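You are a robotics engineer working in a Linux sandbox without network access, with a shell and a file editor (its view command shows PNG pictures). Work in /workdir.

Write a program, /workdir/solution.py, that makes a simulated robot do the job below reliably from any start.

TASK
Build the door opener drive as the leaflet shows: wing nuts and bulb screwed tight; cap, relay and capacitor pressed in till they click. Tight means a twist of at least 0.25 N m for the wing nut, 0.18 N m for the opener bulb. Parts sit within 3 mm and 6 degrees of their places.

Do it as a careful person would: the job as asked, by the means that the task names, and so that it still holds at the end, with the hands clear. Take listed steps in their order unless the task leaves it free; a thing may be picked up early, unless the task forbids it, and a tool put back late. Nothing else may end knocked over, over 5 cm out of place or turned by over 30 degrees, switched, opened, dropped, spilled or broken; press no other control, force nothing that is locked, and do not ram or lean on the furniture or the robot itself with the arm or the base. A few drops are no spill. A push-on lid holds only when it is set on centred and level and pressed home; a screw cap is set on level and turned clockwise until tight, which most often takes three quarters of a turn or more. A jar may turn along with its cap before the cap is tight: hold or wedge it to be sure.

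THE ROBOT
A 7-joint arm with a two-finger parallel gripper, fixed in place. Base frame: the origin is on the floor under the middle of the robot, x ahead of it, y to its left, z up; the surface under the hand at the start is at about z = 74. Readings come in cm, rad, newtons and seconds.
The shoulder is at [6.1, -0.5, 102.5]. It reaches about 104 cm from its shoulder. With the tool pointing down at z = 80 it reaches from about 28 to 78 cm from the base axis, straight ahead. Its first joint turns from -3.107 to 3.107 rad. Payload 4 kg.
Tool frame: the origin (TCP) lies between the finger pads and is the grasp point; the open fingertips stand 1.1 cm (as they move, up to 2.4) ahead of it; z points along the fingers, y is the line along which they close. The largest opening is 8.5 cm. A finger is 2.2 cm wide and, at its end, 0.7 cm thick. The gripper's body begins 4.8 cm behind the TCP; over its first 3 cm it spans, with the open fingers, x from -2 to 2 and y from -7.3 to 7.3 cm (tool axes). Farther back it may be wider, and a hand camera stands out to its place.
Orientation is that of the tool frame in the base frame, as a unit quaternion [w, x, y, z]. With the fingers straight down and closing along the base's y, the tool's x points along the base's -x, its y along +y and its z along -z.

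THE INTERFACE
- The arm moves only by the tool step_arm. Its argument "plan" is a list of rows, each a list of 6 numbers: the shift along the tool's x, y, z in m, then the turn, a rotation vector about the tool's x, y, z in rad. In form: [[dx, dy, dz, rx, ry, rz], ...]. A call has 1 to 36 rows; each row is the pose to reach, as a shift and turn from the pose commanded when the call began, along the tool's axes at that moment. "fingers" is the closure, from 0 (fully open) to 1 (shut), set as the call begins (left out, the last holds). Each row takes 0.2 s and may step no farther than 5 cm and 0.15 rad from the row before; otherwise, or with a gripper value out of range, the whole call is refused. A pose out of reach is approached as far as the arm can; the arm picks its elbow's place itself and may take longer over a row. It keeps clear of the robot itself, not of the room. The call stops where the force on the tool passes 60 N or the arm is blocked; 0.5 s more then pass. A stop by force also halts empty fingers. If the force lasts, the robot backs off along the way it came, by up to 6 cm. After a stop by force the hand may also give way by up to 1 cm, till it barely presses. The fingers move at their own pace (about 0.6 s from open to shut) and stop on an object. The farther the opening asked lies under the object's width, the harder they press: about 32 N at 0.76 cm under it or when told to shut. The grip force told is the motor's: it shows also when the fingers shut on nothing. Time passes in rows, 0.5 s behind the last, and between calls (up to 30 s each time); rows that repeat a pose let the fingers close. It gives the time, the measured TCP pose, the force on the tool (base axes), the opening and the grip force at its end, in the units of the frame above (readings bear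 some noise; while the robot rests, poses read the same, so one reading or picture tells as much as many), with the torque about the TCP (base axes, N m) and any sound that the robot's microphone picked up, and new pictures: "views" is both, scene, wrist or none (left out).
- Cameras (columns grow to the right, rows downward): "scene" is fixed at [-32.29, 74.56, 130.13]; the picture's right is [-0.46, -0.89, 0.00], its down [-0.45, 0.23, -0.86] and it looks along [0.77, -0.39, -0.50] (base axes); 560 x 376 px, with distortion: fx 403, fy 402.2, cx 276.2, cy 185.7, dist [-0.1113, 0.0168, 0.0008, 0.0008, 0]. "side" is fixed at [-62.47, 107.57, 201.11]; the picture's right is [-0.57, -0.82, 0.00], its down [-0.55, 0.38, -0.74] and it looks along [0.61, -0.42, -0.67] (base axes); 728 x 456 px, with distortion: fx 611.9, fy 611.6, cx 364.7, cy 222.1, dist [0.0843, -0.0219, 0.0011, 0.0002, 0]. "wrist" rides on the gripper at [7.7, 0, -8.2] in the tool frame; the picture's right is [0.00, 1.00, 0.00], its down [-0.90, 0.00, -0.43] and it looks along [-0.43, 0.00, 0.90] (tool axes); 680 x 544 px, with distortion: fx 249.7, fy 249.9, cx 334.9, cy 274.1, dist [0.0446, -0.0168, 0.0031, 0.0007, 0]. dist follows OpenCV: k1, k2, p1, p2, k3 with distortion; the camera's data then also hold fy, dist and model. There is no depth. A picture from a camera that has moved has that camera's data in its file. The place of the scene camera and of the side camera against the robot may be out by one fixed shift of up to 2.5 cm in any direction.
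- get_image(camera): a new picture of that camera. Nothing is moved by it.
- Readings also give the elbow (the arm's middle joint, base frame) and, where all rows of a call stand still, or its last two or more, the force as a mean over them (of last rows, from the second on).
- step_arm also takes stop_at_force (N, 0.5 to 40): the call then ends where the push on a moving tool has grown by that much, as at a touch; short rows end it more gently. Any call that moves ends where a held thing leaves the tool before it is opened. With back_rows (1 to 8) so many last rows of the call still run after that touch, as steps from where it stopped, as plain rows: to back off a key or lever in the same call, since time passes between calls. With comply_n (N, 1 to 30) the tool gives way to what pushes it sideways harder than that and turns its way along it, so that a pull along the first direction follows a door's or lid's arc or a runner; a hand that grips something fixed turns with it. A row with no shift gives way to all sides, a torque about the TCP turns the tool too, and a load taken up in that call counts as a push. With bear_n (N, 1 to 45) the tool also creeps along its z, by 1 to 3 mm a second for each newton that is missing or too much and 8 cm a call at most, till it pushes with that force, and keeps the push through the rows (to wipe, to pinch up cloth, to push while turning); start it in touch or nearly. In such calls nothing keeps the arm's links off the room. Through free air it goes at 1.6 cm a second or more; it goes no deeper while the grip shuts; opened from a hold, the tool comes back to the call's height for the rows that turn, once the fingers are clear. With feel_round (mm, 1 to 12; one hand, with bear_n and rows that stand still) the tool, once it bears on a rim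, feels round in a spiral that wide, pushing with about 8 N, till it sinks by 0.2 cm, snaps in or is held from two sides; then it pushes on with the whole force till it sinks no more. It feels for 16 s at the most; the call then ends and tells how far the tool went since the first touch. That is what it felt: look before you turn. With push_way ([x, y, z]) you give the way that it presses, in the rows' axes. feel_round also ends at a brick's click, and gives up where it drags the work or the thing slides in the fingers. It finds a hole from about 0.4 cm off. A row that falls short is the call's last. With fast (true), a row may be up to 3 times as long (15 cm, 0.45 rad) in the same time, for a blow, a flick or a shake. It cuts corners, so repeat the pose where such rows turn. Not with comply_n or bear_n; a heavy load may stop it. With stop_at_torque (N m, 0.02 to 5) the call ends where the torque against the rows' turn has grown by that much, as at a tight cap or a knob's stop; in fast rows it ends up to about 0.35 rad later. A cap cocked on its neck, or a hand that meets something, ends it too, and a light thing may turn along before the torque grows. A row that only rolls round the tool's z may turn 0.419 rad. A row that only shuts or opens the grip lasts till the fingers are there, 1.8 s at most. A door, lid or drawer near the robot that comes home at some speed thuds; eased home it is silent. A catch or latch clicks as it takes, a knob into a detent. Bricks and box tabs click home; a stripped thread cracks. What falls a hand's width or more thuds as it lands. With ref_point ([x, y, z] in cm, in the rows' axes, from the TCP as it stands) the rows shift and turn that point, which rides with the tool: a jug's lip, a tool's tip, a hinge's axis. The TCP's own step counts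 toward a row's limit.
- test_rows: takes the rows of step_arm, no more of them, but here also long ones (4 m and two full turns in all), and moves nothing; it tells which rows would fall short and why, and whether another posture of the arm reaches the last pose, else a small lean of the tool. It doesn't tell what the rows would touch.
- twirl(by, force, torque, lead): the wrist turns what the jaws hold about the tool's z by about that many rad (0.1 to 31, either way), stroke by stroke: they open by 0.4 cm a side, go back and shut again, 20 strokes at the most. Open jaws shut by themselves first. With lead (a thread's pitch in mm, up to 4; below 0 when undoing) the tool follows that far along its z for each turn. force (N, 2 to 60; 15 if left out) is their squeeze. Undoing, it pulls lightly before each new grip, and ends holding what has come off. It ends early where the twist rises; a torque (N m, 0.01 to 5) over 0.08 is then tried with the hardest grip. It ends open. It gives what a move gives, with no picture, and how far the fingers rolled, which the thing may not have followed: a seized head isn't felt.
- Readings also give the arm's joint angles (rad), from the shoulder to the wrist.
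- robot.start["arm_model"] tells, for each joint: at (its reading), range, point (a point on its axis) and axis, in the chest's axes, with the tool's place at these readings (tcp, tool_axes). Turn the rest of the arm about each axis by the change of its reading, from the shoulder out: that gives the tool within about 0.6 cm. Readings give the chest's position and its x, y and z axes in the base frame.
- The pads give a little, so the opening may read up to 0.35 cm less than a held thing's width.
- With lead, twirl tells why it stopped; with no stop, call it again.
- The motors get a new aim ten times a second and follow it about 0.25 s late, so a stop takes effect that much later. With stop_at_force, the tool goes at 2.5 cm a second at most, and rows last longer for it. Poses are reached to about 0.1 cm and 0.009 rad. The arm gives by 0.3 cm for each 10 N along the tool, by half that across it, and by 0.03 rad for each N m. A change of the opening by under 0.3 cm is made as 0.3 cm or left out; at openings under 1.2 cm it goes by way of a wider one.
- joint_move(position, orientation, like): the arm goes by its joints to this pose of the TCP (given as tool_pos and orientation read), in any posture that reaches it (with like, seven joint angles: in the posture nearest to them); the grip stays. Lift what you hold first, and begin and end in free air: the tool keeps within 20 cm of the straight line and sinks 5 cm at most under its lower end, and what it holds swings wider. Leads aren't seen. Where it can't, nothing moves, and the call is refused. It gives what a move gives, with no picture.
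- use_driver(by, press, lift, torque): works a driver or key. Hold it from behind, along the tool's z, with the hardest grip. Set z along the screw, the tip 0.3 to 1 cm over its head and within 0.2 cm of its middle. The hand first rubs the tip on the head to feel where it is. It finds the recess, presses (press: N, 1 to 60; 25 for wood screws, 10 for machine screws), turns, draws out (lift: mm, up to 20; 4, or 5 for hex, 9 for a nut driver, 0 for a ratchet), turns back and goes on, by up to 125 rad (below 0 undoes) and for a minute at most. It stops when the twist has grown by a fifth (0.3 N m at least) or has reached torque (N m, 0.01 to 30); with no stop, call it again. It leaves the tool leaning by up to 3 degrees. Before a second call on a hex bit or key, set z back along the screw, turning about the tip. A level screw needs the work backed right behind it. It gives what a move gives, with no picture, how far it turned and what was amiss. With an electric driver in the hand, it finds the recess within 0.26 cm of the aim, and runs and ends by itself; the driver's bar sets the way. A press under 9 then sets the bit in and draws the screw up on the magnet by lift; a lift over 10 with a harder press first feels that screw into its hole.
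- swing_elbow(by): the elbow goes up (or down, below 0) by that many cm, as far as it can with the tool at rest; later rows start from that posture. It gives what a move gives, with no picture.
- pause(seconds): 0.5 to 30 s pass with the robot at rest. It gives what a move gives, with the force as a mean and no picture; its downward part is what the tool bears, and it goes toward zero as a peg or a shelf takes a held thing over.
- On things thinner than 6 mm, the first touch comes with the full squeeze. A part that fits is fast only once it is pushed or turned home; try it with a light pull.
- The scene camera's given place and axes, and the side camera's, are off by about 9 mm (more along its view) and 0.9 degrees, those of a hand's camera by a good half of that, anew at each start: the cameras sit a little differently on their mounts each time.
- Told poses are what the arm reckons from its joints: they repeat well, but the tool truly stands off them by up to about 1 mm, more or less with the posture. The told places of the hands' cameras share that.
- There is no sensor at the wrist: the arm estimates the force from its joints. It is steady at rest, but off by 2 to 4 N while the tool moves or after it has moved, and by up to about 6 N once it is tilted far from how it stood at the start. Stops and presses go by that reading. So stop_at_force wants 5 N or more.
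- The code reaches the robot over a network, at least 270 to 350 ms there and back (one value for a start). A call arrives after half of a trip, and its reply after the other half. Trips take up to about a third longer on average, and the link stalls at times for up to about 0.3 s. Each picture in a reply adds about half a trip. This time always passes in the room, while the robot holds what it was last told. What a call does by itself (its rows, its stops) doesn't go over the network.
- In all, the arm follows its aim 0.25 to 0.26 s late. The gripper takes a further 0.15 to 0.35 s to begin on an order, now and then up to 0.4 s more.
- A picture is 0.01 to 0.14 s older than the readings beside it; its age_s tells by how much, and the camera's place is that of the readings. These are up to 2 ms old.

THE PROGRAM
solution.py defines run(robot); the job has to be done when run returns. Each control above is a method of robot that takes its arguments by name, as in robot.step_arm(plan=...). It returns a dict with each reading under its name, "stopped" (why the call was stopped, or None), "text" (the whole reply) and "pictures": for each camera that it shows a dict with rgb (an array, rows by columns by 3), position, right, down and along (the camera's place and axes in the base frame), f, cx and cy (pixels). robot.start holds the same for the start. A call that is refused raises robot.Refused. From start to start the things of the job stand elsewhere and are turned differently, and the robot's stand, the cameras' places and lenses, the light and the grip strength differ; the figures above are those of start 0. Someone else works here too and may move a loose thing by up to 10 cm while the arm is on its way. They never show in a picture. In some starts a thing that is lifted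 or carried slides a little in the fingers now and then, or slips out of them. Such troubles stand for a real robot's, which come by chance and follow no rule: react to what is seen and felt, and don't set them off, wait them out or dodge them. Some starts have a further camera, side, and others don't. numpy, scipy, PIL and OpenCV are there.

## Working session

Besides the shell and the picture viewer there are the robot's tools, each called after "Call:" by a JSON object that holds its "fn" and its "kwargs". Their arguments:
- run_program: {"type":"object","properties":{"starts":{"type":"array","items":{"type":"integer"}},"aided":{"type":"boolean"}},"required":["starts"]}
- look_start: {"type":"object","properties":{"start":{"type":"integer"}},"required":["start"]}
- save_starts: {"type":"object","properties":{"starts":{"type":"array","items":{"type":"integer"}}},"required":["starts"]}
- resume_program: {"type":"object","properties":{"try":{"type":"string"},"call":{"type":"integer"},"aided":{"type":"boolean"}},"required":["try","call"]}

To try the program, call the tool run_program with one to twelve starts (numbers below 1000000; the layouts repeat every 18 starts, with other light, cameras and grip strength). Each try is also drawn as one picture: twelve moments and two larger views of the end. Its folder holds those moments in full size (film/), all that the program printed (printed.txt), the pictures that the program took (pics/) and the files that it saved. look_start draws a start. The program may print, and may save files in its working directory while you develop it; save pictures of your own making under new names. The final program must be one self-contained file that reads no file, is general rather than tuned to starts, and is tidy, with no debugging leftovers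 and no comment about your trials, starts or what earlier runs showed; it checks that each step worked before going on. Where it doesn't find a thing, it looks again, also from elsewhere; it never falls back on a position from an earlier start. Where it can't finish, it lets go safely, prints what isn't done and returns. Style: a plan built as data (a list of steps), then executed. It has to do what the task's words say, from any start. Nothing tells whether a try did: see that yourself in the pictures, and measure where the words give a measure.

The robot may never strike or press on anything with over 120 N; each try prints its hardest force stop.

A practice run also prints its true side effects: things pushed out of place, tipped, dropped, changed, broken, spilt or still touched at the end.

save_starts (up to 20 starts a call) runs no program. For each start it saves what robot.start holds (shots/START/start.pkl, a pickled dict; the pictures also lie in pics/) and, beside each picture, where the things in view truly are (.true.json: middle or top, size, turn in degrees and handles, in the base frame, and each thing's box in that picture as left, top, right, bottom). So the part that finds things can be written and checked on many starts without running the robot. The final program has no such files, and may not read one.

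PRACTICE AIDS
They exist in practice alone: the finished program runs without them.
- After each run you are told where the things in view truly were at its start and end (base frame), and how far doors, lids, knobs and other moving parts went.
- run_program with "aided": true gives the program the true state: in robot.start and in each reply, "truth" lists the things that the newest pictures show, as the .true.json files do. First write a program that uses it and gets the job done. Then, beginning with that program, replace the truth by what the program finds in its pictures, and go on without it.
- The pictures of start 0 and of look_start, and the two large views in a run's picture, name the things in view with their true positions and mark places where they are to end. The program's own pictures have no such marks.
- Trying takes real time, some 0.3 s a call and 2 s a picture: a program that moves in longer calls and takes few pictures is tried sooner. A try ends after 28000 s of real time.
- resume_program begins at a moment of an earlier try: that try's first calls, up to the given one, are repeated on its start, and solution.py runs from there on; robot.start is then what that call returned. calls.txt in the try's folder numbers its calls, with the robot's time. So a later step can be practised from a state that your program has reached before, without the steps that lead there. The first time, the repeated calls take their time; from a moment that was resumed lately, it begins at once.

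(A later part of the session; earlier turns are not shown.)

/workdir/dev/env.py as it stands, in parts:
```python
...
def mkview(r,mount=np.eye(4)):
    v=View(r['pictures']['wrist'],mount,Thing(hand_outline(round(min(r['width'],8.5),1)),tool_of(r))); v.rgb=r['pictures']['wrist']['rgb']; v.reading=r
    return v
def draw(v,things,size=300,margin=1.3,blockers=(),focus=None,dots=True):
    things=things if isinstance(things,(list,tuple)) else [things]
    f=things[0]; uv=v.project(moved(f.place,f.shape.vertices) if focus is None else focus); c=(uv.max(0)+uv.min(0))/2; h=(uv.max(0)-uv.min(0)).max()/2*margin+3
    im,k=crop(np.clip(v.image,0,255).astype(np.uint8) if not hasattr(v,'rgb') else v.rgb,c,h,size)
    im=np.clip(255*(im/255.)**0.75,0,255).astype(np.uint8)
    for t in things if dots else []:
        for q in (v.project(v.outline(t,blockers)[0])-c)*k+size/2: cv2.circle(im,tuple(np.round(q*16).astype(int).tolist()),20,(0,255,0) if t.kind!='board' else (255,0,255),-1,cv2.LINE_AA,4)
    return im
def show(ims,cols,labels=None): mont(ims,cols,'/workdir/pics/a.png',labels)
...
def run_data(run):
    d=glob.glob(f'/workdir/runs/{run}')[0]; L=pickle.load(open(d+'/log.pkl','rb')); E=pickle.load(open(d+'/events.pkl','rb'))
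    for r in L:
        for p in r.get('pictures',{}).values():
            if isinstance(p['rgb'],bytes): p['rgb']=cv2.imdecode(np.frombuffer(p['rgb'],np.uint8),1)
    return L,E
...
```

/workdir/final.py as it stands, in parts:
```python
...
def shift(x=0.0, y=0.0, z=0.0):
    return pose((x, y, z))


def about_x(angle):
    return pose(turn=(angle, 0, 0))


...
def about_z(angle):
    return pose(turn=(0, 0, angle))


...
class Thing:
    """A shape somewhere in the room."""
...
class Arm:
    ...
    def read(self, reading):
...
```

Call:
{"fn": "run_program", "kwargs": {"starts": [61,62,63], "aided": true}}

```text
start 61: the program ran to its end; ended at 1662 s after 590 calls; force stops 0; side effects: none; picture: runs/050_start61/film.png
truly, at the start (base frame, cm): flanged bearing middle [34.2, 27.5, 75.0], turned -98.0 degrees; flanged bearing middle [33.4, 19.6, 75.0], turned -141.0 degrees; drive shaft middle [30.7, 66.1, 80.4], turned -45.0 degrees; nylon gear middle [17.1, 41.9, 75.6], turned -76.0 degrees; shaft spacer middle [29.9, 73.0, 74.6], turned 133.0 degrees; bearing bridge middle [17.3, 70.4, 75.3], turned 45.0 degrees; chain sprocket middle [43.2, 16.8, 74.8], turned 86.0 degrees; control board middle [57.4, 23.2, 74.8], turned 110.0 degrees; wing nut middle [72.3, 31.3, 75.0], turned 56.0 degrees; wing nut middle [47.5, 7.9, 75.0], turned 168.0 degrees; shaft cap middle [63.5, 17.2, 74.8], turned 54.0 degrees; motor capacitor middle [53.8, 3.4, 75.7], turned -85.0 degrees; motor relay middle [59.7, 11.3, 75.5], turned 167.0 degrees; opener bulb middle [83.2, 34.8, 75.9], turned -127.0 degrees; opener chassis middle [41.0, 41.0, 78.6], turned -45.0 degrees
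truly, at the end (base frame, cm): flanged bearing middle [38.7, 40.9, 82.4], turned 176.0 degrees; flanged bearing middle [38.6, 40.8, 75.8], turned 44.0 degrees; drive shaft middle [38.6, 40.9, 80.4], turned 137.0 degrees; nylon gear middle [38.6, 40.9, 78.5], turned 16.0 degrees; shaft spacer middle [38.7, 40.9, 80.7], turned 96.0 degrees; bearing bridge middle [38.6, 40.9, 82.2], turned -45.0 degrees; chain sprocket middle [34.5, 36.3, 75.2], turned 1.0 degrees; control board middle [57.4, 23.2, 74.8], turned 110.0 degrees; wing nut middle [42.8, 36.7, 83.6], turned -19.0 degrees; wing nut middle [34.6, 44.9, 83.6], turned -5.0 degrees; shaft cap middle [63.5, 17.2, 74.8], turned 54.0 degrees; motor capacitor middle [53.8, 3.4, 75.7], turned -85.0 degrees; motor relay middle [59.7, 11.3, 75.5], turned 167.0 degrees; opener bulb middle [83.2, 34.8, 75.9], turned -127.0 degrees
right wing nut: the part has slipped out of the fingers
upper bearing: test drop
sprocket: test drop
sprocket: the sprocket is not where it was thought to be
sprocket: the fingers closed to 0.00 cm instead of 3.34 cm
sprocket: the sprocket is not where it was thought to be
sprocket: the sprocket cannot be found
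calls 590 pics 135 clock 1661.5 real 1011 MB 458

start 62: the program ran to its end; ended at 2513 s after 795 calls; force stops 0; side effects: none; picture: runs/050_start62/film.png
truly, at the start (base frame, cm): flanged bearing middle [33.4, 71.9, 75.0], turned 180.0 degrees; flanged bearing middle [35.9, 19.8, 75.0], turned -16.0 degrees; drive shaft middle [30.7, 59.1, 80.4], turned -45.0 degrees; nylon gear middle [12.8, 38.2, 75.6], turned -90.0 degrees; shaft spacer middle [15.1, 51.4, 74.6], turned 9.0 degrees; bearing bridge middle [17.3, 63.3, 75.3], turned 45.0 degrees; chain sprocket middle [66.9, -12.2, 74.8], turned -152.0 degrees; control board middle [62.0, 4.0, 74.8], turned -58.0 degrees; wing nut middle [76.8, 29.6, 75.0], turned -103.0 degrees; wing nut middle [70.7, 0.8, 75.0], turned -135.0 degrees; shaft cap middle [64.2, 14.3, 74.8], turned -137.0 degrees; motor capacitor middle [57.6, 19.0, 75.7], turned 34.0 degrees; motor relay middle [64.9, 29.6, 75.5], turned -143.0 degrees; opener bulb middle [42.7, 9.1, 75.9], turned 142.0 degrees; opener chassis middle [41.0, 34.0, 78.6], turned -45.0 degrees
truly, at the end (base frame, cm): flanged bearing middle [38.6, 33.7, 82.4], turned -157.0 degrees; flanged bearing middle [38.7, 33.7, 75.8], turned 177.0 degrees; drive shaft middle [38.7, 33.7, 80.4], turned 142.0 degrees; nylon gear middle [38.6, 33.7, 78.5], turned 19.0 degrees; shaft spacer middle [38.6, 33.7, 80.7], turned -127.0 degrees; bearing bridge middle [38.6, 33.7, 82.2], turned 135.0 degrees; chain sprocket middle [38.7, 33.8, 84.3], turned -37.0 degrees; control board middle [62.0, 4.0, 74.8], turned -58.0 degrees; wing nut middle [42.8, 29.6, 83.6], turned -138.0 degrees; wing nut middle [34.6, 37.8, 83.6], turned 55.0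 degrees; shaft cap middle [47.0, 38.9, 75.2], turned -86.0 degrees; motor capacitor middle [57.6, 19.0, 75.7], turned 34.0 degrees; motor relay middle [64.9, 29.6, 75.5], turned -143.0 degrees; opener bulb middle [42.7, 9.1, 75.9], turned 142.0 degrees; opener chassis middle [41.0, 34.0, 78.6], turned -45.0 degrees; leaflet middle [58.9, 58.2, 87.3], turned -39.0 degrees
upper bearing: the part has slipped out of the fingers
sprocket: test drop
sprocket: the sprocket is caught on something
sprocket: the sprocket is caught on something
cap: test drop
cap: the fingers met something on their way
cap: the fingers met something on their way
cap: the fingers closed to 0.00 cm instead of 1.76 cm
cap: the part has slipped out of the fingers
calls 795 pics 166 clock 2512.7 real 1913 MB 431

start 63: the program ran to its end; ended at 1630 s after 615 calls; force stops 0; side effects: none; picture: runs/050_start63/film.png
truly, at the start (base frame, cm): flanged bearing middle [17.3, 81.8, 75.0], turned 160.0 degrees; flanged bearing middle [2.8, 54.3, 75.0], turned 108.0 degrees; drive shaft middle [23.7, 66.1, 80.4], turned -45.0 degrees; nylon gear middle [11.0, 50.1, 75.6], turned -64.0 degrees; shaft spacer middle [18.8, 36.4, 74.6], turned 137.0 degrees; bearing bridge middle [10.3, 70.2, 75.3], turned 52.0 degrees; chain sprocket middle [51.7, 22.6, 74.8], turned -141.0 degrees; control board middle [81.4, 36.2, 74.8], turned 78.0 degrees; wing nut middle [59.2, -2.1, 75.0], turned 9.0 degrees; wing nut middle [44.0, 15.3, 75.0], turned 135.0 degrees; shaft cap middle [71.1, 9.1, 74.8], turned 132.0 degrees; motor capacitor middle [43.9, 6.4, 75.7], turned -44.0 degrees; motor relay middle [28.1, 25.8, 75.5], turned 86.0 degrees; opener bulb middle [45.7, 50.2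, 75.9], turned -177.0 degrees; opener chassis middle [33.9, 41.0, 78.6], turned -45.0 degrees
truly, at the end (base frame, cm): flanged bearing middle [31.7, 40.8, 82.4], turned 150.0 degrees; flanged bearing middle [31.6, 40.8, 75.8], turned -27.0 degrees; drive shaft middle [31.6, 40.8, 80.4], turned -102.0 degrees; nylon gear middle [31.6, 40.8, 78.5], turned 136.0 degrees; shaft spacer middle [31.6, 40.8, 80.7], turned -134.0 degrees; bearing bridge middle [31.7, 40.7, 82.2], turned -45.0 degrees; chain sprocket middle [31.7, 40.8, 84.3], turned 21.0 degrees; control board middle [81.4, 36.2, 74.8], turned 78.0 degrees; wing nut middle [35.7, 36.7, 83.6], turned -49.0 degrees; wing nut middle [27.5, 44.9, 83.6], turned -107.0 degrees; shaft cap middle [31.7, 40.8, 86.0], turned 36.0 degrees; motor capacitor middle [43.9, 6.4, 75.7], turned -44.0 degrees; motor relay middle [28.1, 25.8, 75.5], turned 86.0 degrees; opener bulb middle [45.7, 50.2, 75.9], turned -177.0 degrees; opener chassis middle [34.0, 41.0, 78.6], turned -45.0 degrees; leaflet middle [51.8, 70.5, 87.3], turned -46.0 degrees
bridge: the part has slipped out of the fingers
right wing nut: the part has slipped out of the fingers
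upper bearing: test drop
sprocket: test drop
cap: test drop
calls 614 pics 125 clock 1630.0 real 932 MB 438
```

```bash
cd /workdir; cat dev/log.sh; awk '/step sprocket/,0' runs/050_start61/log.txt | grep -v " chassis " | cut -c1-210 | head -60
```

```text
#!/bin/bash
# log.sh RUN FROM TO [width]
sed -n "/step $2/,/step $3/p" /workdir/runs/$1/log.txt | grep -v -e " snug" -e " stroke" -e ": done" -e " setback" -e " chassis 0" -e " width " | sed 's/\[ */[/g; s/  */ /g; s/^ //; s/^\([0-9]*\) [0-9]* /\1 /; s/ y-\?[0-9]*\.0>/>/' | cut -c1-${4:-150}
 372    999 step sprocket
 388   1036 sight sprocket 0.70 <[43.16 16.77 74.79] tilt0.0 yaw86 err[-0.04 -0.03 -0.01] t0 y86.0> pic77
 388   1036 carry w2.4 0>0 c0.2 open4.4/4.4 seat=True
 392   1044 width 2.32 2.40 0.02
 396   1057 load 0.51 <[38.67 41.09 88.75] tilt0.3 yaw134 err[0.07 0.29 0.25] t0 y-107.0> pic78 [ 0.23 -0.02  0.11] [-0.1  0.6 -0.7]
 397   1058 DROP hover [-0.24  1.76  4.58]
 398   1059   >> heard: thud
 399   1061 PRINT sprocket: test drop
 399   1061 setback 0
 411   1087 find at seat 0.18 <[38.55 40.91 86.7 ] tilt0.4 yaw134 err[ 4.75  3.91 11.5 ] t180 y-12.0> pic81 [0.18 0.15] [-0.01  0.01  2.47]
 434   1160 inspect sprocket 0.40 <[34.86 36.67 75.82] tilt128.0 yaw-91 err[ 1.06 -0.33  0.62] t180 y-12.0> pic88 [0.36 0.38 0.4  0.39 0.4  0.38 0.39 0.39]
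 438   1203 sight sprocket 0.43 <[33.76 37.04 75.82] tilt128.0 yaw100 err[-0.04  0.04  0.62] t180 y-12.0> pic89
 438   1203 PRINT sprocket: the sprocket is not where it was thought to be
 438   1203 setback 1
 449   1223 find at seat 0.19 <[38.51 40.96 86.63] tilt0.5 yaw131 err[ 4.71  3.96 11.43] t180 y-12.0> pic92 [0.19 0.17] [ 0.02 -0.02  2.4 ]
 470   1290 inspect sprocket 0.42 <[35.07 36.76 75.46] tilt141.3 yaw-9 err[ 1.27 -0.24  0.26] t180 y-12.0> pic99 [0.36 0.39 0.4  0.38 0.42 0.39 0.4  0.37]
 474   1327 sight sprocket 0.29 <[35.17 36.82 75.46] tilt141.3 yaw-8 err[ 1.37 -0.18  0.26] t180 y-12.0> pic100
 474   1327 carry w3.340708322958807 34>None c4.9 open5.3/0.0 seat=False
 478   1340 width 0.00 3.34 0.63
 478   1340 PRINT sprocket: the fingers closed to 0.00 cm instead of 3.34 cm
 478   1340 setback 2
 490   1365 find at seat 0.18 <[38.59 40.97 86.68] tilt0.6 yaw135 err[ 4.09  4.67 11.48] t180 y1.0> pic103 [0.18 0.14] [-0.01 -0.05  2.45]
 513   1435 inspect sprocket 0.40 <[35.63 35.63 75.19] tilt0.0 yaw46 err[ 1.13 -0.67 -0.01] t180 y1.0> pic110 [0.33 0.4  0.41 0.37 0.37 0.39 0.39 0.37]
 517   1475 sight sprocket 0.41 <[35.19 36.89 75.19] tilt0.0 yaw90 err[ 0.69  0.59 -0.01] t180 y1.0> pic111
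 517   1475 PRINT sprocket: the sprocket is not where it was thought to be
 517   1475 setback 3
 527   1494 find at seat 0.19 <[38.52 40.89 86.67] tilt1.2 yaw135 err[ 4.02  4.59 11.47] t180 y1.0> pic114 [0.19 0.15] [-0.01  0.03  2.44]
 548   1560 find on table 0.22 <[54.05 27.17 75.42] tilt128.0 yaw-144 err[19.55 -9.13  0.22] t180 y1.0> [ 0.19  0.03  0.22 -0.01]
 571   1620 find on table 0.27 <[65.96 30.92 75.42] tilt128.0 yaw-47 err[31.46 -5.38  0.22] t180 y1.0> [0.15 0.27 0.2  0.18]
 586   1654 find on table 0.27 <[65.96 30.92 75.42] tilt128.0 yaw-47 err[31.46 -5.38  0.22] t180 y1.0> [0.12 0.27 0.2  0.26]
 586   1654 PRINT sprocket: the sprocket cannot be found
 586   1654 setback 4
 588   1659 FAILED sprocket the sprocket has failed 5 times
```

```bash
cd /workdir; awk '/step sprocket/,0' runs/050_start62/log.txt | grep -v "[0-9] chassis " | cut -c1-190 | head -90
```

```text
 392   1029 step sprocket
 408   1070 sight sprocket 0.69 <[ 66.89 -12.16  74.79] tilt0.0 yaw88 err[-0.01  0.04 -0.01] t0 y-152.0> pic77
 408   1070 carry w2.4 0>0 c0.1 open4.4/4.4 seat=True
 412   1078 width 2.31 2.40 0.03
 416   1087 load 0.43 <[38.8  33.85 88.67] tilt1.1 yaw-153 err[0.1  0.15 0.37] t0 y-33.0> pic78 [0.29 0.   0.17] [ 0.  -1.1 -0.5]
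 417   1088 DROP hover [-0.55  1.08  5.85]
 419   1091 PRINT sprocket: test drop
 419   1091 setback 0
 431   1118 find at seat 0.15 <[38.65 33.65 85.47] tilt0.1 yaw-154 err[-2.35  3.15  1.67] t154 y106.0> pic81 [0.15 0.11] [-0.03  0.07  1.24]
 443   1154 find in chassis 0.53 <[41.04 30.42 83.87] tilt155.7 yaw32 err[ 0.04 -0.08  0.07] t154 y106.0> [ 0.    0.08  0.11 -0.05  0.53  0.04  0.14]
 452   1192 inspect sprocket 0.54 <[41.04 30.43 83.87] tilt155.7 yaw32 err[ 0.04 -0.07  0.07] t154 y106.0> pic88 [ 0.5  -0.06 -0.02 -0.07  0.54  0.09  0.01  0.05]
 456   1239 sight sprocket 0.54 <[41.12 30.38 83.87] tilt155.7 yaw33 err[ 0.12 -0.12  0.07] t154 y106.0> pic89
 456   1239 carry w4.0 81>61 c14.0 open6.0/6.0 seat=False
 460   1276 width 3.80 4.00 0.13
 463   1282 PRINT sprocket: the sprocket is caught on something
 463   1282 setback 1
 474   1304 find at seat 0.16 <[38.55 33.68 85.67] tilt0.2 yaw-151 err[-2.55  3.18  1.87] t153 y106.0> pic92 [0.16 0.14] [-0.03 -0.    1.44]
 486   1333 find in chassis 0.53 <[41.   30.48 83.86] tilt154.9 yaw149 err[-0.1  -0.02  0.06] t153 y106.0> [-0.18  0.08  0.1  -0.01  0.53  0.29  0.04]
 495   1367 inspect sprocket 0.53 <[41.01 30.49 83.86] tilt154.9 yaw150 err[-0.09 -0.01  0.06] t153 y106.0> pic99 [ 0.49 -0.03 -0.01  0.05  0.53 -0.02  0.    0.05]
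 499   1414 sight sprocket 0.53 <[41.22 30.47 83.86] tilt154.9 yaw149 err[ 0.12 -0.03  0.06] t153 y106.0> pic100
 499   1414 carry w4.0 80>61 c17.7 open6.0/6.0 seat=False
 503   1452 width 3.76 4.00 0.05
 506   1457 PRINT sprocket: the sprocket is caught on something
 506   1457 setback 2
 517   1480 find at seat 0.16 <[38.47 33.74 85.45] tilt0.4 yaw-153 err[-2.63  3.14  1.65] t153 y107.0> pic103 [0.16 0.12] [-0.01 -0.05  1.22]
 529   1508 find in chassis 0.53 <[41.11 30.58 83.84] tilt154.4 yaw107 err[ 0.01 -0.02  0.04] t153 y107.0> [-0.24 -0.02  0.06  0.06  0.53  0.05  0.04]
 538   1543 inspect sprocket 0.55 <[41.12 30.58 83.84] tilt154.4 yaw107 err[ 0.02 -0.02  0.04] t153 y107.0> pic110 [ 0.5   0.08  0.01  0.    0.55 -0.02  0.02  0.01]
 544   1589 sight sprocket 0.54 <[41.11 30.46 83.84] tilt154.4 yaw109 err[ 0.01 -0.14  0.04] t153 y107.0> pic111
 544   1589 carry w4.0 91>49 c15.2 open6.0/6.0 seat=False
 548   1627 width 3.80 4.00 0.07
 567   1685 inspect sprocket 0.62 <[ 2.39 52.74 74.79] tilt0.0 yaw55 err[-0.01 -0.06 -0.01] t0 y16.0> pic114 [0.59 0.62 0.41 0.45 0.62]
 571   1704 sight sprocket 0.59 <[ 2.45 52.76 74.79] tilt0.0 yaw56 err[ 0.05 -0.04 -0.01] t0 y16.0> pic115
 571   1704 carry w2.4 0>0 c0.6 open4.4/4.4 seat=True
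 575   1712 width 2.39 2.40 0.08
 580   1720 load 0.45 <[38.64 33.74 88.89] tilt0.2 yaw-33 err[ 0.04 -0.06  0.09] t0 y-73.0> pic116 [-0.05  0.01 -0.05] [-0.1 -0.3  0.1]
 582   1726 lowered 1.44 STOP [-1.8  0.6  0.6] False
 583   1743 felt 1.33 [-0.13 -0.14] None
 584   1745 lowered 1.35 STOP [-0.1 -1.   1.4] False
 586   1748 lowered 1.34 STOP [-0.6 -0.2  1. ] False
 587   1766 felt 1.26 [-0.18 -0.24] None
 588   1767 lowered 1.26 STOP [-0.5 -0.1  0.9] False
 590   1771 lowered 1.35 STOP [-1.5 -0.5  0.8] False
 591   1789 felt 1.25 [-0.24 -0.21] None
 592   1790 lowered 1.26 STOP [-0.8  0.7  1. ] False
 594   1796 lowered -0.01 None [-3.5 -0.6  5.7] False
 597   1800 shaft <[38.62 33.76 80.36] tilt0.5 yaw-160 err[-0.08 -0.04 -0.04] t0 y142.0>
 597   1800 fitted sprocket 0.24 <[38.67 33.78 84.29] tilt0.6 yaw-9 err[-0.03 -0.02 -0.01] t0 y-38.0> pic117 [-0.02  0.03  0.06]
 599   1804 shaft <[38.58 33.71 80.36] tilt0.4 yaw-162 err[-0.12 -0.09 -0.04] t0 y142.0>
 599   1804 fitted sprocket 0.23 <[38.64 33.74 84.28] tilt0.3 yaw-6 err[-0.06 -0.06 -0.02] t0 y-38.0> pic118 [-0.02  0.02  0.05]
 602   1809 shaft <[38.6  33.74 80.36] tilt0.6 yaw-153 err[-0.1  -0.06 -0.04] t0 y142.0>
 602   1809 fitted sprocket 0.31 <[38.69 33.73 84.22] tilt0.5 yaw-2 err[-0.01 -0.07 -0.08] t0 y-38.0> pic119 [ 0.01  0.02 -0.01]
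 602   1809 RECOVERED true[-0.2 -0.   0.1]t0
 602   1809 step cap
 606   1817 sight cap 0.78 <[64.2  14.38 74.78] tilt0.0 yaw-9 err[ 0.    0.08 -0.02] t0 y-137.0> pic120
 606   1817 carry w1.76 0>0 c0.1 open3.8/3.8 seat=True
 610   1824 width 1.76 1.76 0.06
 614   1834 load 0.56 <[38.57 33.75 89.05] tilt1.7 yaw165 err[-0.23  0.05 -0.25] t1 y-18.0> pic121 [-0.15 -0.06 -0.18] [-0.1  1.7  0.2]
 615   1835 DROP hover [-0.11  0.25  4.41]
 617   1838 PRINT cap: test drop
 617   1838 setback 0
 629   1862 find at seat 0.18 <[38.6  33.66 86.29] tilt0.2 yaw-45 err[-5.3  -2.54 10.99] t89 y-57.0> pic124 [0.18 0.15] [ 0.03 -0.04  0.31]
 641   1898 find in chassis 0.72 <[43.82 36.2  75.28] tilt90.0 yaw127 err[-0.08  0.   -0.02] t89 y-57.0> [0.72 0.69]
 652   1940 inspect cap 0.72 <[43.88 36.19 75.28] tilt90.0 yaw124 err[-0.02 -0.01 -0.02] t89 y-57.0> pic131 [0.67 0.62 0.72 0.56 0.71 0.63 0.72 0.56]
 656   1972 sight cap 0.77 <[43.9  36.19 75.28] tilt90.0 yaw122 err[ 0.   -0.01 -0.02] t89 y-57.0> pic132
 656   1972 carry w1.76 23>51 c7.0 open2.5/3.8 seat=False
 659   1991 PRINT cap: the fingers met something on their way
 659   1991 setback 1
 671   2018 find at seat 0.16 <[38.6  33.71 87.18] tilt0.5 yaw-45 err[-5.3  -2.49 11.88] t89 y-57.0> pic135 [0.16 0.13] [0.03 0.01 1.2 ]
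 683   2054 find in chassis 0.72 <[43.86 36.19 75.28] tilt90.0 yaw126 err[-0.04 -0.01 -0.02] t89 y-57.0> [0.72 0.68]
 694   2095 inspect cap 0.72 <[43.88 36.22 75.28] tilt90.0 yaw122 err[-0.02  0.02 -0.02] t89 y-57.0> pic142 [0.68 0.64 0.72 0.56 0.72 0.65 0.72 0.57]
 698   2131 sight cap 0.77 <[43.9  36.21 75.28] tilt90.0 yaw122 err[-0.    0.01 -0.02] t89 y-57.0> pic143
 698   2131 carry w1.76 23>51 c10.9 open2.5/3.8 seat=False
 701   2150 PRINT cap: the fingers met something on their way
 701   2150 setback 2
 713   2177 find at seat 0.18 <[38.57 33.69 86.89] tilt0.5 yaw-45 err[-5.33 -2.51 11.59] t89 y-57.0> pic146 [0.18 0.14] [ 0.01 -0.02  0.92]
 725   2213 find in chassis 0.73 <[43.87 36.2  75.28] tilt90.0 yaw126 err[-0.03  0.   -0.02] t89 y-57.0> [0.73 0.69]
 736   2254 inspect cap 0.65 <[43.87 36.18 75.18] tilt0.0 yaw1 err[-0.03 -0.02 -0.12] t89 y-57.0> pic153 [0.67 0.64 0.73 0.56 0.73 0.65 0.72 0.57]
 740   2293 sight cap 0.68 <[43.76 36.11 75.18] tilt0.0 yaw4 err[-0.14 -0.09 -0.12] t89 y-57.0> pic154
 740   2293 carry w1.7562704856762548 0>None c2.3 open3.8/0.0 seat=False
 744   2330 width 0.00 1.76 0.61
 744   2330 PRINT cap: the fingers closed to 0.00 cm instead of 1.76 cm
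 744   2330 setback 3
 756   2358 find at seat 0.17 <[38.59 33.74 87.2 ] tilt0.5 yaw-45 err[-5.11 -2.56 11.9 ] t90 y-48.0> pic157 [0.17 0.14] [-0.    0.02  1.23]
 768   2387 find in chassis 0.75 <[43.7  36.25 75.28] tilt90.0 yaw133 err[ 0.   -0.05 -0.02] t90 y-48.0> [0.75 0.72]
 779   2429 inspect cap 0.73 <[43.73 36.28 75.28] tilt90.0 yaw135 err[ 0.03 -0.02 -0.02] t90 y-48.0> pic164 [0.68 0.64 0.73 0.56 0.73 0.64 0.72 0.56]
 783   2468 sight cap 0.76 <[43.71 36.24 75.28] tilt90.0 yaw136 err[ 0.01 -0.06 -0.02] t90 y-48.0> pic165
 783   2468 carry w1.76 0>0 c6.6 open3.8/3.8 seat=False
 787   2500 width 1.64 1.76 0.08
 790   2506   >> the held thing left the tool; the commanded pose is now the measured one
 790   2506 PRINT cap: the part has slipped out of the fingers
```

```bash
cd /workdir; cat /tmp/v.py; cat dev/env.py; sed -n 1,381p src/e_search.py | grep -n "^def \|^class "
```

```text
exec(open('/workdir/dev/env.py').read())
ims=[];lab=[]; size=int(sys.argv[1]); margin=float(sys.argv[2]); cols=int(sys.argv[3])
for arg in sys.argv[4:]:
    run,pics=arg.split(':'); L,E=run_data(run)
    for p in map(int,pics.split(',')):
        es=[e for e in E if e['pic']==p and e['things'] and e['tag'] in('sight','load','fitted','find')]
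        if not es: ims.append(cv2.resize(L[p]['pictures']['wrist']['rgb'][:,68:612],(size,size),interpolation=cv2.INTER_AREA)); lab.append(p); continue
        B,v,T=bench_at(L,es[-1]); ims.append(draw(v,T[0],size,margin)); lab.append(p)
show(ims,cols,lab)
import sys,glob,time,pickle
sys.path.insert(0,'/workdir/dev')
from data import *
from mont import mont,load
note=lambda *a:0
for f in sorted(glob.glob('/workdir/src/*.py')): exec(compile(open(f).read(),f,'exec'))
np.set_printoptions(precision=3,suppress=True,linewidth=170)
def tool_of(r):
    w,x,y,z=r['orientation']; return pose(r['tool_pos'],Rotation.from_quat([x,y,z,w]).as_rotvec())
def mkview(r,mount=np.eye(4)):
    v=View(r['pictures']['wrist'],mount,Thing(hand_outline(round(min(r['width'],8.5),1)),tool_of(r))); v.rgb=r['pictures']['wrist']['rgb']; v.reading=r
    return v
def draw(v,things,size=300,margin=1.3,blockers=(),focus=None,dots=True):
    things=things if isinstance(things,(list,tuple)) else [things]
    f=things[0]; uv=v.project(moved(f.place,f.shape.vertices) if focus is None else focus); c=(uv.max(0)+uv.min(0))/2; h=(uv.max(0)-uv.min(0)).max()/2*margin+3
    im,k=crop(np.clip(v.image,0,255).astype(np.uint8) if not hasattr(v,'rgb') else v.rgb,c,h,size)
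    im=np.clip(255*(im/255.)**0.75,0,255).astype(np.uint8)
    for t in things if dots else []:
        for q in (v.project(v.outline(t,blockers)[0])-c)*k+size/2: cv2.circle(im,tuple(np.round(q*16).astype(int).tolist()),20,(0,255,0) if t.kind!='board' else (255,0,255),-1,cv2.LINE_AA,4)
    return im
def show(ims,cols,labels=None): mont(ims,cols,'/workdir/pics/a.png',labels)
STARTS=[s for s in range(18) if glob.glob(f'/workdir/runs/02[6-9]_start{s}/log.pkl')]
def true_chassis(s):
    T=things(survey(s)); c=[t for t in T if 'chassis' in t['name']]
    if c: return pose((*c[0]['centre'][:2],74),(0,0,radians(c[0]['yaw'])))
SIFT=pickle.load(open('/workdir/dev/sift.pkl','rb'))
def ref_mount(s): return pose(SIFT[s][:3],SIFT[s][3:6])
def ortho(V,T,x,y,z,res=0.02,weight=None):
    X,Y=np.meshgrid(np.arange(x[0],x[1],res),np.arange(y[1],y[0],-res)); P=moved(T,np.dstack([X,Y,0*X+z]))
    return [View.sample(v.rgb.astype(np.float32),v.project(P)) for v in V]
def grid(im,x,y,res=0.02,step=1):
    im=np.clip(im,0,255).astype(np.uint8).copy()
    for a in np.arange(np.ceil(x[0]/step)*step,x[1],step):
        u=int(round((a-x[0])/res)); im[::4,min(u,im.shape[1]-1)]=(0,255,0); cv2.putText(im,f'{a:g}',(u+2,im.shape[0]-4),0,0.4,(0,255,255),1)
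    for a in np.arange(np.ceil(y[0]/step)*step,y[1],step):
        u=int(round((y[1]-a)/res)); im[min(u,im.shape[0]-1),::4]=(0,255,0); cv2.putText(im,f'{a:g}',(2,u-2),0,0.4,(0,255,255),1)
    return im
def fit_params(kind,build,p0,cases,spread=(1,1,0.02,0.002,0.002,0.2),reaches=(3,2.5,2,1.5,1.5),prior=0.3,blockers=None):
    """cases: list of [thing, views]; p0: dict. fits shape params and each case's pose"""
    names=list(p0); p=np.array([p0[n] for n in names],float); pi0=p.copy(); spread=np.array(spread,float)
    mk=lambda p:build(type('P',(),dict(zip(names,p))))
    for reach in reaches:
        S=SHAPES[kind]=mk(p); J=[]
        for i in range(len(p)):
            for h in (1e-5,-1e-5):
                q=p.copy(); q[i]+=h; e=mk(q).edges[0]
                if e.shape==S.edges[0].shape and abs(e-S.edges[0]).max()<1e-2: break
            J.append((e-S.edges[0])/h)
        J=np.array(J); H=np.eye(len(p))/prior**2; g=-(p-pi0)/prior**2; res=[]
        for case in cases:
            bl=case[2] if len(case)>2 else ()
            case[0]=refine(case[0],case[1],spread,reaches=(reach,),blockers=bl); t=case[0]; A=[];B=[];O=[];W=[]
            for v in case[1]:
                pts,pulls,o,w=edge_equations(v,t,bl,reach)
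                if not len(pts): continue
                A.append(np.einsum('pnk,nk->np',J[:,v.drawn],pulls@t.place[:3,:3])); B.append(twist_columns(shift(*t.middle),pts,pulls)*spread); O.append(o); W.append(w/(1+(o/(reach/2))**2)/0.36)
            A,B,O,W=map(np.concatenate,(A,B,O,W)); res.append(np.average(abs(O),weights=W))
            Hb=np.linalg.inv(B.T*W@B+np.eye(6)); AB=A.T*W@B
            H+=A.T*W@A-AB@Hb@AB.T; g+=A.T*W@O-AB@Hb@(B.T*W@O)
        p=p+np.linalg.solve(H,g)
    SHAPES[kind]=mk(p); print(kind,'res',np.mean(res).round(3),', '.join(f'{n}={x:.2f}' for n,x in zip(names,p)))
    return dict(zip(names,p))
CAL=pickle.load(open('/workdir/dev/cal.pkl','rb'))
def setup(s):
    L=survey(s); return L,Thing('chassis',CAL[s][0]),[mkview(r,CAL[s][1]) for r in L[1:]]
KIND={'flanged bearing':'bearing','drive shaft':'shaft','nylon gear':'gear','shaft spacer':'spacer','bearing bridge':'bridge','chain sprocket':'sprocket','control board':'board','wing nut':'nut','shaft cap':'cap','motor capacitor':'capacitor','motor relay':'relay','opener bulb':'bulb'}
def upright_cases(kind,starts,n=3,extra=True):
    out=[]
    for s in starts:
        L,ch,V=setup(s)
        if s==5 and extra: V=V+[mkview(r,CAL[5][1]) for r in load(4)[17:]]
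        for t in things(L):
            if KIND.get(t['name'])==kind:
                th=Thing(kind,pose((*t['centre'][:2],ch.place[2,3]+{'shaft':0.5,'bridge':0.9}.get(kind,0)),(0,0,radians(t['yaw']))))
                W=[v for v in V if v.sees(moved(th.place,th.shape.vertices[::5])).all()]; W.sort(key=lambda v:norm(v.eye-th.middle))
                out.append([th,W[:n]])
    return out
def tint(V,ch):
    P=moved(ch.place,[(x,y,0) for x in np.arange(-48,48,2.) for y in np.arange(-20,22,2.) if abs(x)>19 or abs(y)>12])
    for v in V:
        Q=P[v.sees(P)]; v.colours-=np.median(v.sample(v.colours,v.project(Q)[None])[0],axis=0)
def run_data(run):
    d=glob.glob(f'/workdir/runs/{run}')[0]; L=pickle.load(open(d+'/log.pkl','rb')); E=pickle.load(open(d+'/events.pkl','rb'))
    for r in L:
        for p in r.get('pictures',{}).values():
            if isinstance(p['rgb'],bytes): p['rgb']=cv2.imdecode(np.frombuffer(p['rgb'],np.uint8),1)
    return L,E
def bench_at(L,e):
    B=Bench.__new__(Bench); th=lambda t:t and Thing(*t); B.arm=Arm.__new__(Arm); B.arm.clicked=False; B.arm.read(L[e['pic']])
    B.mount=e['mount']; B.table=th(e['table']); B.chassis=th(e['chassis']); B.loose=[th(t) for t in e['loose']]; B.fitted={PLAN[k]:th(v) for k,v in e['fitted'].items()}; B.load=th(e['load'])
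    v=mkview(L[e['pic']],B.mount); B.balance(v); return B,v,[Thing(*t) for t in e['things']]
import json
def png_view(run,n,mount=np.eye(4),opening=8.5):
    d=f'/workdir/runs/{run}/pics/{n:03d}_wrist'; j=json.load(open(d+'.json')); j['rgb']=cv2.imread(d+'.png')[...,::-1].copy()
    lens=frame((7.7,0,-8.2),(-0.4305,0,0.9026),(-0.9026,0,-0.4305))
    v=View(j,mount); v.hand=Thing(hand_outline(opening),v.told@inv(lens)); v.rgb=j['rgb']; return v
def png_bench(run,at,yaw,pics,fitted):
    B=Bench.__new__(Bench); V=[png_view(run,n) for n in pics]
    B.chassis,B.mount=calibrate(Thing('chassis',shift(*at,74)@about_z(radians(yaw))),V); print([round(edge_match(B.chassis,[v]),2) for v in V])
    B.table=Thing('table',B.chassis.place@shift(y=-18)); B.loose=[]; B.load=None; B.doubted=[]
    B.fitted={s:Thing(s.kind,shift(*s.spot,s.home)) for s in PLAN[:fitted]}
    return B
5:def likeness(colours, expected):
13:def resting(kind, up):
20:def square(reach, step):
26:def cube(reach, step):
31:def level_grid(place, x, y, cell=0.5):
37:def best_views(views, point, blockers=(), count=3):
45:def colour_match(thing, layers, offsets, blockers=()):
73:def edge_match(thing, views, blockers=()):
85:def outline_match(thing, views, offsets, blockers):
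99:def is_there(thing, view, share, blockers=()):
106:def right_way_round(board, view):
116:def in_hand_as_seen(thing, view, pads):
130:def looks_of(thing, layers, blockers):
135:def merit_of(thing, layers, others):
146:def best_nearby(guess, layers, offsets):
151:def settle(guesses, layers, others, reach, tries=3):
167:def combed(guesses, layers, others, tries=6):
178:def leaning_fit(thing, layers, others):
188:def any_way(kind, middle):
196:def polished(guesses, layers, others, rounds=60):
210:def free_guesses(kind, middle, layers, others, tries=6):
228:def best_spin(thing, views, blockers):
234:def shaft_as_seen(shaft, view, blockers):
243:def lying_at(kind, ground, rests=None):
250:def as_before(thing, before):
257:def most_credible(fits, doubted):
265:def likely_spots(material, size, grid, layers, count):
284:def search(kind, layers, others, grid, count=4):
296:def search_aloft(kind, layers, others, grid, count=3):
310:def grain(view, layer):
318:def search_shaft(layers, others, grid, count=2):
338:def band(x, y, width):
353:def pattern_scores(kind, views, blockers, grid, yaws):
379:def best_cell(scores, grid, yaws):
```

```bash
cd /workdir; sed -n 1,310p src/e_search.py; cat > /tmp/s.py <<'E'
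exec(open('/workdir/dev/env.py').read())
L,E=run_data('050_start61'); e=[e for e in E if e['tag']=='inspect' and e['pic']==88][0]
ims=[]
for p in range(82,90):
    v=mkview(L[p],e['mount']); t=Thing('sprocket',shift(33.8,37.0,75.2)@about_z(radians(-12))@about_x(pi)@shift(z=-0.785))
    ims.append(draw(v,t,300,2.0,dots=False))
show(ims,4,list(range(82,90)))
E
python /tmp/s.py
```

```text
# ------------------------------------------------------------------------------------------ finding

def likeness(colours, expected):
    """From 0 to 1: how much more the colours look like the expected ones than like the table's or any."""
    table = np.array(COLOURS["table"], np.float32)
    own = (((colours - expected[..., :3]) / expected[..., 3:]) ** 2).sum(axis=-1)
    other = np.minimum((((colours - table[:3]) / table[3:]) ** 2).sum(axis=-1), 12)
    return 0.5 + 0.5 * np.tanh((other - own) / 4)


def resting(kind, up):
    """The pose of a thing that has this direction up, its middle over the origin and its lowest point at zero."""
    shape, turn = SHAPES[kind], inv(frame((0, 0, 0), up, np.cross(up, (1, 0, 0))))
    x, y, _ = moved(turn, shape.middle)
    return shift(-x, -y, -moved(turn, shape.vertices)[:, 2].min()) @ turn


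def square(reach, step):
    """Level offsets on a square grid."""
    ticks = np.arange(-round(reach / step), round(reach / step) + 1) * step
    return np.array([(x, y, 0) for x in ticks for y in ticks])


def cube(reach, step):
    """Offsets on a cubic grid."""
    return np.vstack([square(reach, step) + z * UP for z in np.unique(square(reach, step)[:, 0])])


def level_grid(place, x, y, cell=0.5):
    """Points that cover the given ranges of x and y in a frame, in rows and columns."""
    xs, ys = np.meshgrid(np.arange(*x, cell), np.arange(*y, cell))
    return moved(place, np.dstack([xs, ys, 0 * xs]))


def best_views(views, point, blockers=(), count=3):
    """The views that show the space round a point best."""
    probes = point + square(1.5, 1.5)
    worth = [view.sees(probes, blockers).mean() ** 3 * unit(view.eye - point)[2] / norm(view.eye - point) ** 2
             for view in views]
    return [views[k] for k in np.argsort(worth)[::-1][:count] if worth[k] > 0.12 * max(worth)]


def colour_match(thing, layers, offsets, blockers=()):
    """For each offset of the thing: how well its colours fill its picture and end at its outline.

    The layers map views to their colours with, as a fourth channel, the pixels that count;
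    or to None, if only a view's edges are of use.
    """
    sums = np.zeros((2, 2, len(offsets))) + [[[0], [1e-3]]]
    for view, layer in layers.items():
        points, colours, area = view.surface(thing, blockers)
        if layer is None or len(points) < 10:
            continue
        pixels = view.project(points)
        hull = cv2.convexHull(view.project(moved(thing.place, thing.shape.vertices)).astype(np.float32))[:, 0]
        hull = np.vstack([hull, hull[:1]])
        along = np.concatenate([[0], np.cumsum(norm(np.diff(hull, axis=0), axis=1))])
        ring = np.column_stack([np.interp(circle(40) / 2 / pi * along[-1], along, axis) for axis in hull.T])
        ring += unit(np.roll(ring, -1, axis=0) - np.roll(ring, 1, axis=0))[:, ::-1] * (1, -1) * (2 + 0.06 * area ** 0.5)
        nearest = norm(ring[:, None] - pixels, axis=2).argmin(axis=1)
        slides = (view.project(thing.middle + offsets) - view.project(thing.middle))[:, None]
        for k, (spots, expected) in enumerate(((pixels, colours), (ring, colours[nearest]))):
            samples = view.sample(layer, spots + slides)
            weights = samples[..., 3] * area / len(spots)
            alike = (weights * likeness(samples[..., :3], expected)).sum(axis=1)
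            sums[k] += alike, 0.9 * weights.sum(axis=1) + 0.1 * area
    inside, outside = sums[:, 0] / sums[:, 1]
    return inside - 0.7 * outside


def edge_match(thing, views, blockers=()):
    """From 0 to 1: how much of the thing's outline lies on edges in the pictures."""
    found, total = 0.0, 20.0
    for view in views:
        points, lengths, normals, signs = view.outline(thing, blockers)
        if len(points):
            offsets, strength = view.edge_offsets(view.project(points), normals, signs, 1.5)
            found += lengths @ (np.exp(-offsets ** 2 / 1.5) * strength / (strength + 4))
            total += lengths.sum()
    return found / total


def outline_match(thing, views, offsets, blockers):
    """For each offset of the thing: roughly how much of its outline runs along edges in the pictures."""
    found, total = np.zeros(len(offsets)), 20.0
    for view in views:
        points, lengths, normals, signs = view.outline(thing, blockers)
        if len(points):
            pixels = view.project(points) + (view.project(thing.middle + offsets) - view.project(thing.middle))[:, None]
            change = view.sample(view.image, pixels + 1.2 * normals) - view.sample(view.image, pixels - 1.2 * normals)
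            strength = norm(change, axis=2) * (change.sum(axis=2) * signs >= 0)
            found += strength / (strength + 8) @ lengths
            total += lengths.sum()
    return found / total


def is_there(thing, view, share, blockers=()):
    """Whether the picture has the thing's colours and a share of its usual outline where it is thought to be."""
    points, colours, _ = view.surface(thing, blockers)
    return (len(points) > 0 and likeness(view.sample(view.colours, view.project(points)), colours).mean() > 0.4
            and edge_match(thing, [view], blockers) > share * KINDS[thing.kind].clarity)


def right_way_round(board, view):
    """The board with its components toward the camera if they show, else away from it; its outline hardly tells."""
    face = level_grid(board.place @ about_x(pi / 2), (-3.6, 3.6), (1.2, 3.6), 0.2).reshape(-1, 3)
    face, toward = face[view.sees(face)], -unit(moved(inv(board.place), view.eye) - 2.4 * UP)[1]
    if len(face) < 100 or abs(toward) < 0.2:
        return board
    bare = (view.sample(view.colours, view.project(face))[:, 2] > COLOURS["green"][2] / 2).mean() > 0.85
    return board if bare == (toward < 0) else replace(board, place=board.place @ about_z(pi))


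def in_hand_as_seen(thing, view, pads):
    """A held thing fitted to the view. It may have slid down, or swung, between the pads, whose pose is given."""
    spread, fits = BALL_IN_HAND if thing.kind == "bulb" else IN_HAND, []
    swings = (0, -0.1, 0.1, -0.22, 0.22) if thing.shape.tall else (0,)
    for slide, swing in itertools.product((0, 0.5, 1.0, 1.6, 2.3), swings):
        guess = thing.carried(shift(z=-slide) @ pads @ about_y(swing) @ inv(pads))
        seen = refine(guess, [view], spread, pads, reaches=(7, 5, 3, 2, 1.5))
        fits.append((edge_match(seen, [view]) - 0.08 * bool(slide or swing) - 0.02 * slide - 0.1 * abs(swing), seen))
    seen = max(fits, key=first)[1]
    if thing.kind == "board":
        seen = refine(right_way_round(seen, view), [view], spread, pads, reaches=(2, 1.5))
    return seen


def looks_of(thing, layers, blockers):
    """How well a thing's colours and outline match the views."""
    return (colour_match(thing, layers, np.zeros((1, 3)), blockers)[0] + edge_match(thing, layers, blockers)) / 2


def merit_of(thing, layers, others):
    """How well a thing matches the views, less how much of it is inside other things or the table."""
    solid = cKDTree(np.vstack([moved(other.place, other.shape.cloud) for other in others]))
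    cloud = moved(thing.place, thing.shape.cloud)
    clash = solid.query(cloud[cloud[:, 2] > thing.bottom + 0.35], distance_upper_bound=0.3)[0] < 0.3
    unusual = thing.place[2, :3] @ KINDS[thing.kind].rests[0] < 0.95
    ground = TABLE_HEIGHT + sum(other.lift_at(cloud) for other in others if other.kind == "floor")
    sunk = max((ground - cloud[:, 2]).max() - 0.4, 0)
    return looks_of(thing, layers, others) - max(clash.mean() - 0.05, 0) - 0.2 * sunk - 0.03 * unusual


def best_nearby(guess, layers, offsets):
    scores = colour_match(guess, layers, offsets)
    return scores.max(), guess.carried(shift(*offsets[scores.argmax()]))


def settle(guesses, layers, others, reach, tries=3):
    """The best fit that can be had from the guesses by moving them within reach and turning them a little."""
    traits, offsets, fits = KINDS[guesses[0].kind], square(reach, reach / 4), []
    scored = sorted((best_nearby(guess, layers, offsets) for guess in guesses), key=first, reverse=True)
    for score, thing in scored[:tries]:
        if score < scored[0][0] - 0.15:
            break
        for fineness in (2, 4):
            step = reach / 4 / fineness
            turned = (thing.turned(turn / traits.yaws / fineness) for turn in (0, -2 * pi, 2 * pi))
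            _, thing = max((best_nearby(guess, layers, square(2 * step, step)) for guess in turned), key=first)
        thing = refine(thing, layers, traits.spread, blockers=others)
        fits.append((merit_of(thing, layers, others), replace(thing, views=tuple(layers))))
    return max(fits, key=first)


def combed(guesses, layers, others, tries=6):
    """The best fit near the guesses, from a fine search by outline as well as by colours."""
    offsets, scored = square(1.5, 0.15), []
    for guess in guesses:
        scores = colour_match(guess, layers, offsets, others) + 2 * outline_match(guess, layers, offsets, others)
        scored.append((scores.max(), guess.carried(shift(*offsets[scores.argmax()]))))
    fits = (refine(guess, layers, FLAT, blockers=others, reaches=(3, 2, 1.5))
            for _, guess in sorted(scored, key=first, reverse=True)[:tries])
    return max(((merit_of(fit, layers, others), replace(fit, views=tuple(layers))) for fit in fits), key=first)


def leaning_fit(thing, layers, others):
    """The best fit near a thing's pose in which it leans on something."""
    fits = []
    for guess in [thing, *(thing.turned(0.25, heading(yaw_of(thing.place) + side)) for side in circle(4))]:
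        guess = guess.carried(shift(z=thing.bottom - guess.bottom))
        guess = refine(guess, layers, LOOSE, blockers=others, reaches=(9, 6, 4, 3, 2, 1.5))
        fits.append((looks_of(guess, layers, others) - 0.05, guess))
    return max(fits, key=first)


def any_way(kind, middle):
    """A kind of thing with its middle at a point, turned in all ways that differ much."""
    upright, folds = Thing(kind, shift(*middle - SHAPES[kind].middle)), KINDS[kind].folds
    spins = circle(12)[:12 // folds] if folds in (1, 2, 4) else [0]
    return [upright.turned(spin).turned(tilt, heading(side)) for tilt in np.linspace(0, pi, 11)
            for side in circle(max(round(20 * sin(tilt)), 1)) for spin in spins]


def polished(guesses, layers, others, rounds=60):
    """The best fit that is reached from the best of some guesses by jogging it and turning it over."""
    best = max(((merit_of(guess, layers, others), guess) for guess in guesses), key=first)
    shape, chance = best[1].shape, np.random.default_rng(0)
    half = shape.box[0, 1] - shape.middle
    spread = [*(0.15 + 0.06 * half), *(0.25 / np.maximum(np.roll(half, 1), np.roll(half, 2)))]
    for flip in np.resize(pi * np.eye(6, 3, -3), (rounds, 3)):
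        axes, jog = best[1].place @ shift(z=shape.middle[2]), chance.normal(0, spread)
        guess = best[1].carried(axes @ pose(jog[:3], jog[3:]) @ pose(turn=flip) @ inv(axes))
        guess = refine(guess, layers, FREE, blockers=others, reaches=(4, 2.5, 1.5))
        best = max(best, (merit_of(guess, layers, others), guess), key=first)
    return best[0] - 0.05, replace(best[1], views=tuple(layers))


def free_guesses(kind, middle, layers, others, tries=6):
    """Rough fits round a point for a thing that may lie any way, as it does on others or against them."""
    reach, axes = 0.8 + 0.3 * SHAPES[kind].radius, np.vstack([0 * UP, np.eye(3), -np.eye(3)])
    guesses = any_way(kind, middle)
    middle = max((best_nearby(guess, layers, cube(reach, reach / 3)) for guess in guesses[::len(guesses) // 40]),
                 key=first)[1].middle
    scored = [best_nearby(guess, layers, cube(reach / 3, reach / 3)) for guess in any_way(kind, middle)]
    for _ in range(tries):
        start = thing = max(scored, key=first)[1]
        scored = [fit for fit in scored if norm(turn_of(inv(start.place) @ fit[1].place)) > 0.6]
        for fineness in (1, 1, 2, 4):
            turned, step = (thing.turned(0.16 / fineness, axis) for axis in axes), reach / 5 / fineness
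            _, thing = max((best_nearby(guess, layers, cube(step, step)) for guess in turned), key=first)
        if KINDS[kind].folds in (3, 6):
            thing = best_spin(thing, layers, others)
        yield refine(thing, layers, FREE, blockers=others, reaches=(6, 4, 3, 2, 1.5))


def best_spin(thing, views, blockers):
    """The thing spun about its own z to match best; colours alone tell little about a hexagon."""
    spun = (replace(thing, place=thing.place @ about_z(spin)) for spin in circle(72)[:72 // KINDS[thing.kind].folds])
    return max(spun, key=lambda guess: edge_match(guess, views, blockers))


def shaft_as_seen(shaft, view, blockers):
    """The upright shaft with its lean fitted to the view, and its spin told by the rim of its hexagon."""
    shaft, spins = refine(shaft, [view], STANDING, shaft.place, blockers), circle(12) / 6
    rims = (refine(Thing("shoulder", shaft.place @ about_z(spin)), [view], (0.1, 0.1, 0.02, 0, 0, 0),
                   reaches=(3, 2, 1.5)) for spin in spins)
    matches = np.array([edge_match(rim, [view]) for rim in rims])
    return replace(shaft, place=shaft.place @ about_z(np.angle(matches @ np.exp(6j * spins)) / 6))


def lying_at(kind, ground, rests=None):
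    """The ways in which a kind of thing may rest over a point."""
    traits = KINDS[kind]
    return [Thing(kind, shift(*ground) @ about_z(yaw) @ resting(kind, up))
            for up in rests or traits.rests for yaw in traits.facings(up)]


def as_before(thing, before):
    """A thing whose two ends look alike is taken to point the way that it did before."""
    if thing.kind in LIKE_ENDED and thing.place[:3, 2] @ before.place[:3, 2] < 0:
        return thing.turned(pi, thing.place[:3, 0])
    return thing


def most_credible(fits, doubted):
    """The best of some fits with their merits, where those that repeat doubted ones count for less."""
    def credit(merit, thing):
        return merit - 0.07 * sum(other.kind == thing.kind and norm(other.middle - thing.middle) < 1.5
                                  and other.place[:3, 2] @ thing.place[:3, 2] > 0.9 for other in doubted)
    return max(fits, key=lambda fit: credit(*fit), default=(0, None))


def likely_spots(material, size, grid, layers, count):
    """The places on a level grid where a blob of that material and size stands out most."""
    total, weight = np.zeros((2, *grid.shape[:2]), np.float32)
    for view, layer in layers.items():
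        samples = view.sample(layer, view.project(grid))
        worth = samples[..., 3] * (30 / norm(grid - view.eye, axis=2)) ** 4
        total += worth * likeness(samples[..., :3], np.array(COLOURS[material], np.float32))
        weight += worth
    sigma = size / 3 / norm(grid[0, 1] - grid[0, 0])
    evidence = total / (weight + 0.02)
    response = cv2.GaussianBlur(evidence, (0, 0), sigma) - cv2.GaussianBlur(evidence, (0, 0), 2.5 * sigma)
    spots = []
    for _ in range(count):
        cell = np.unravel_index(response.argmax(), response.shape)
        spots.append((response[cell], grid[cell]))
        response[norm(grid - grid[cell], axis=2) < max(size, 2.5)] = -1
    return spots


def search(kind, layers, others, grid, count=4):
    """Matches for a kind of thing resting somewhere on a level grid, with their merits."""
    traits, fits = KINDS[kind], []
    spots = likely_spots(traits.material, traits.size, grid + traits.height * UP, layers, count)
    for response, spot in spots:
        near = best_views(list(layers), spot, others)
        if near and response > max([0.02, *(spots[0][0] * merit for merit, _ in fits)]):
            guesses, reach = lying_at(kind, spot - traits.height * UP), 0.4 + 0.45 * SHAPES[kind].radius
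            fits.append(settle(guesses, {view: layers[view] for view in near}, others, reach))
    return fits


def search_aloft(kind, layers, others, grid, count=3):
    """Matches for a kind of thing that lies any way at some height over a level grid, with their merits."""
    traits, fits = KINDS[kind], []
    spots = [spot for height in np.arange(1.0, 12, 1.3)
             for spot in likely_spots(traits.material, traits.size, grid + height * UP, layers, count)]
    while spots and len(fits) < count and max([0, *map(first, fits)]) < traits.least + 0.1:
        spot = max(spots, key=first)[1]
        spots = [other for other in spots if norm((other[1] - spot) * (1, 1, 0.5)) > 3]
        near = best_views(list(layers), spot, others) or list(layers)[:3]
        near = {view: layers[view] for view in near}
        fits.append(polished(free_guesses(kind, spot, near, others), near, others))
    return fits


def grain(view, layer):
```

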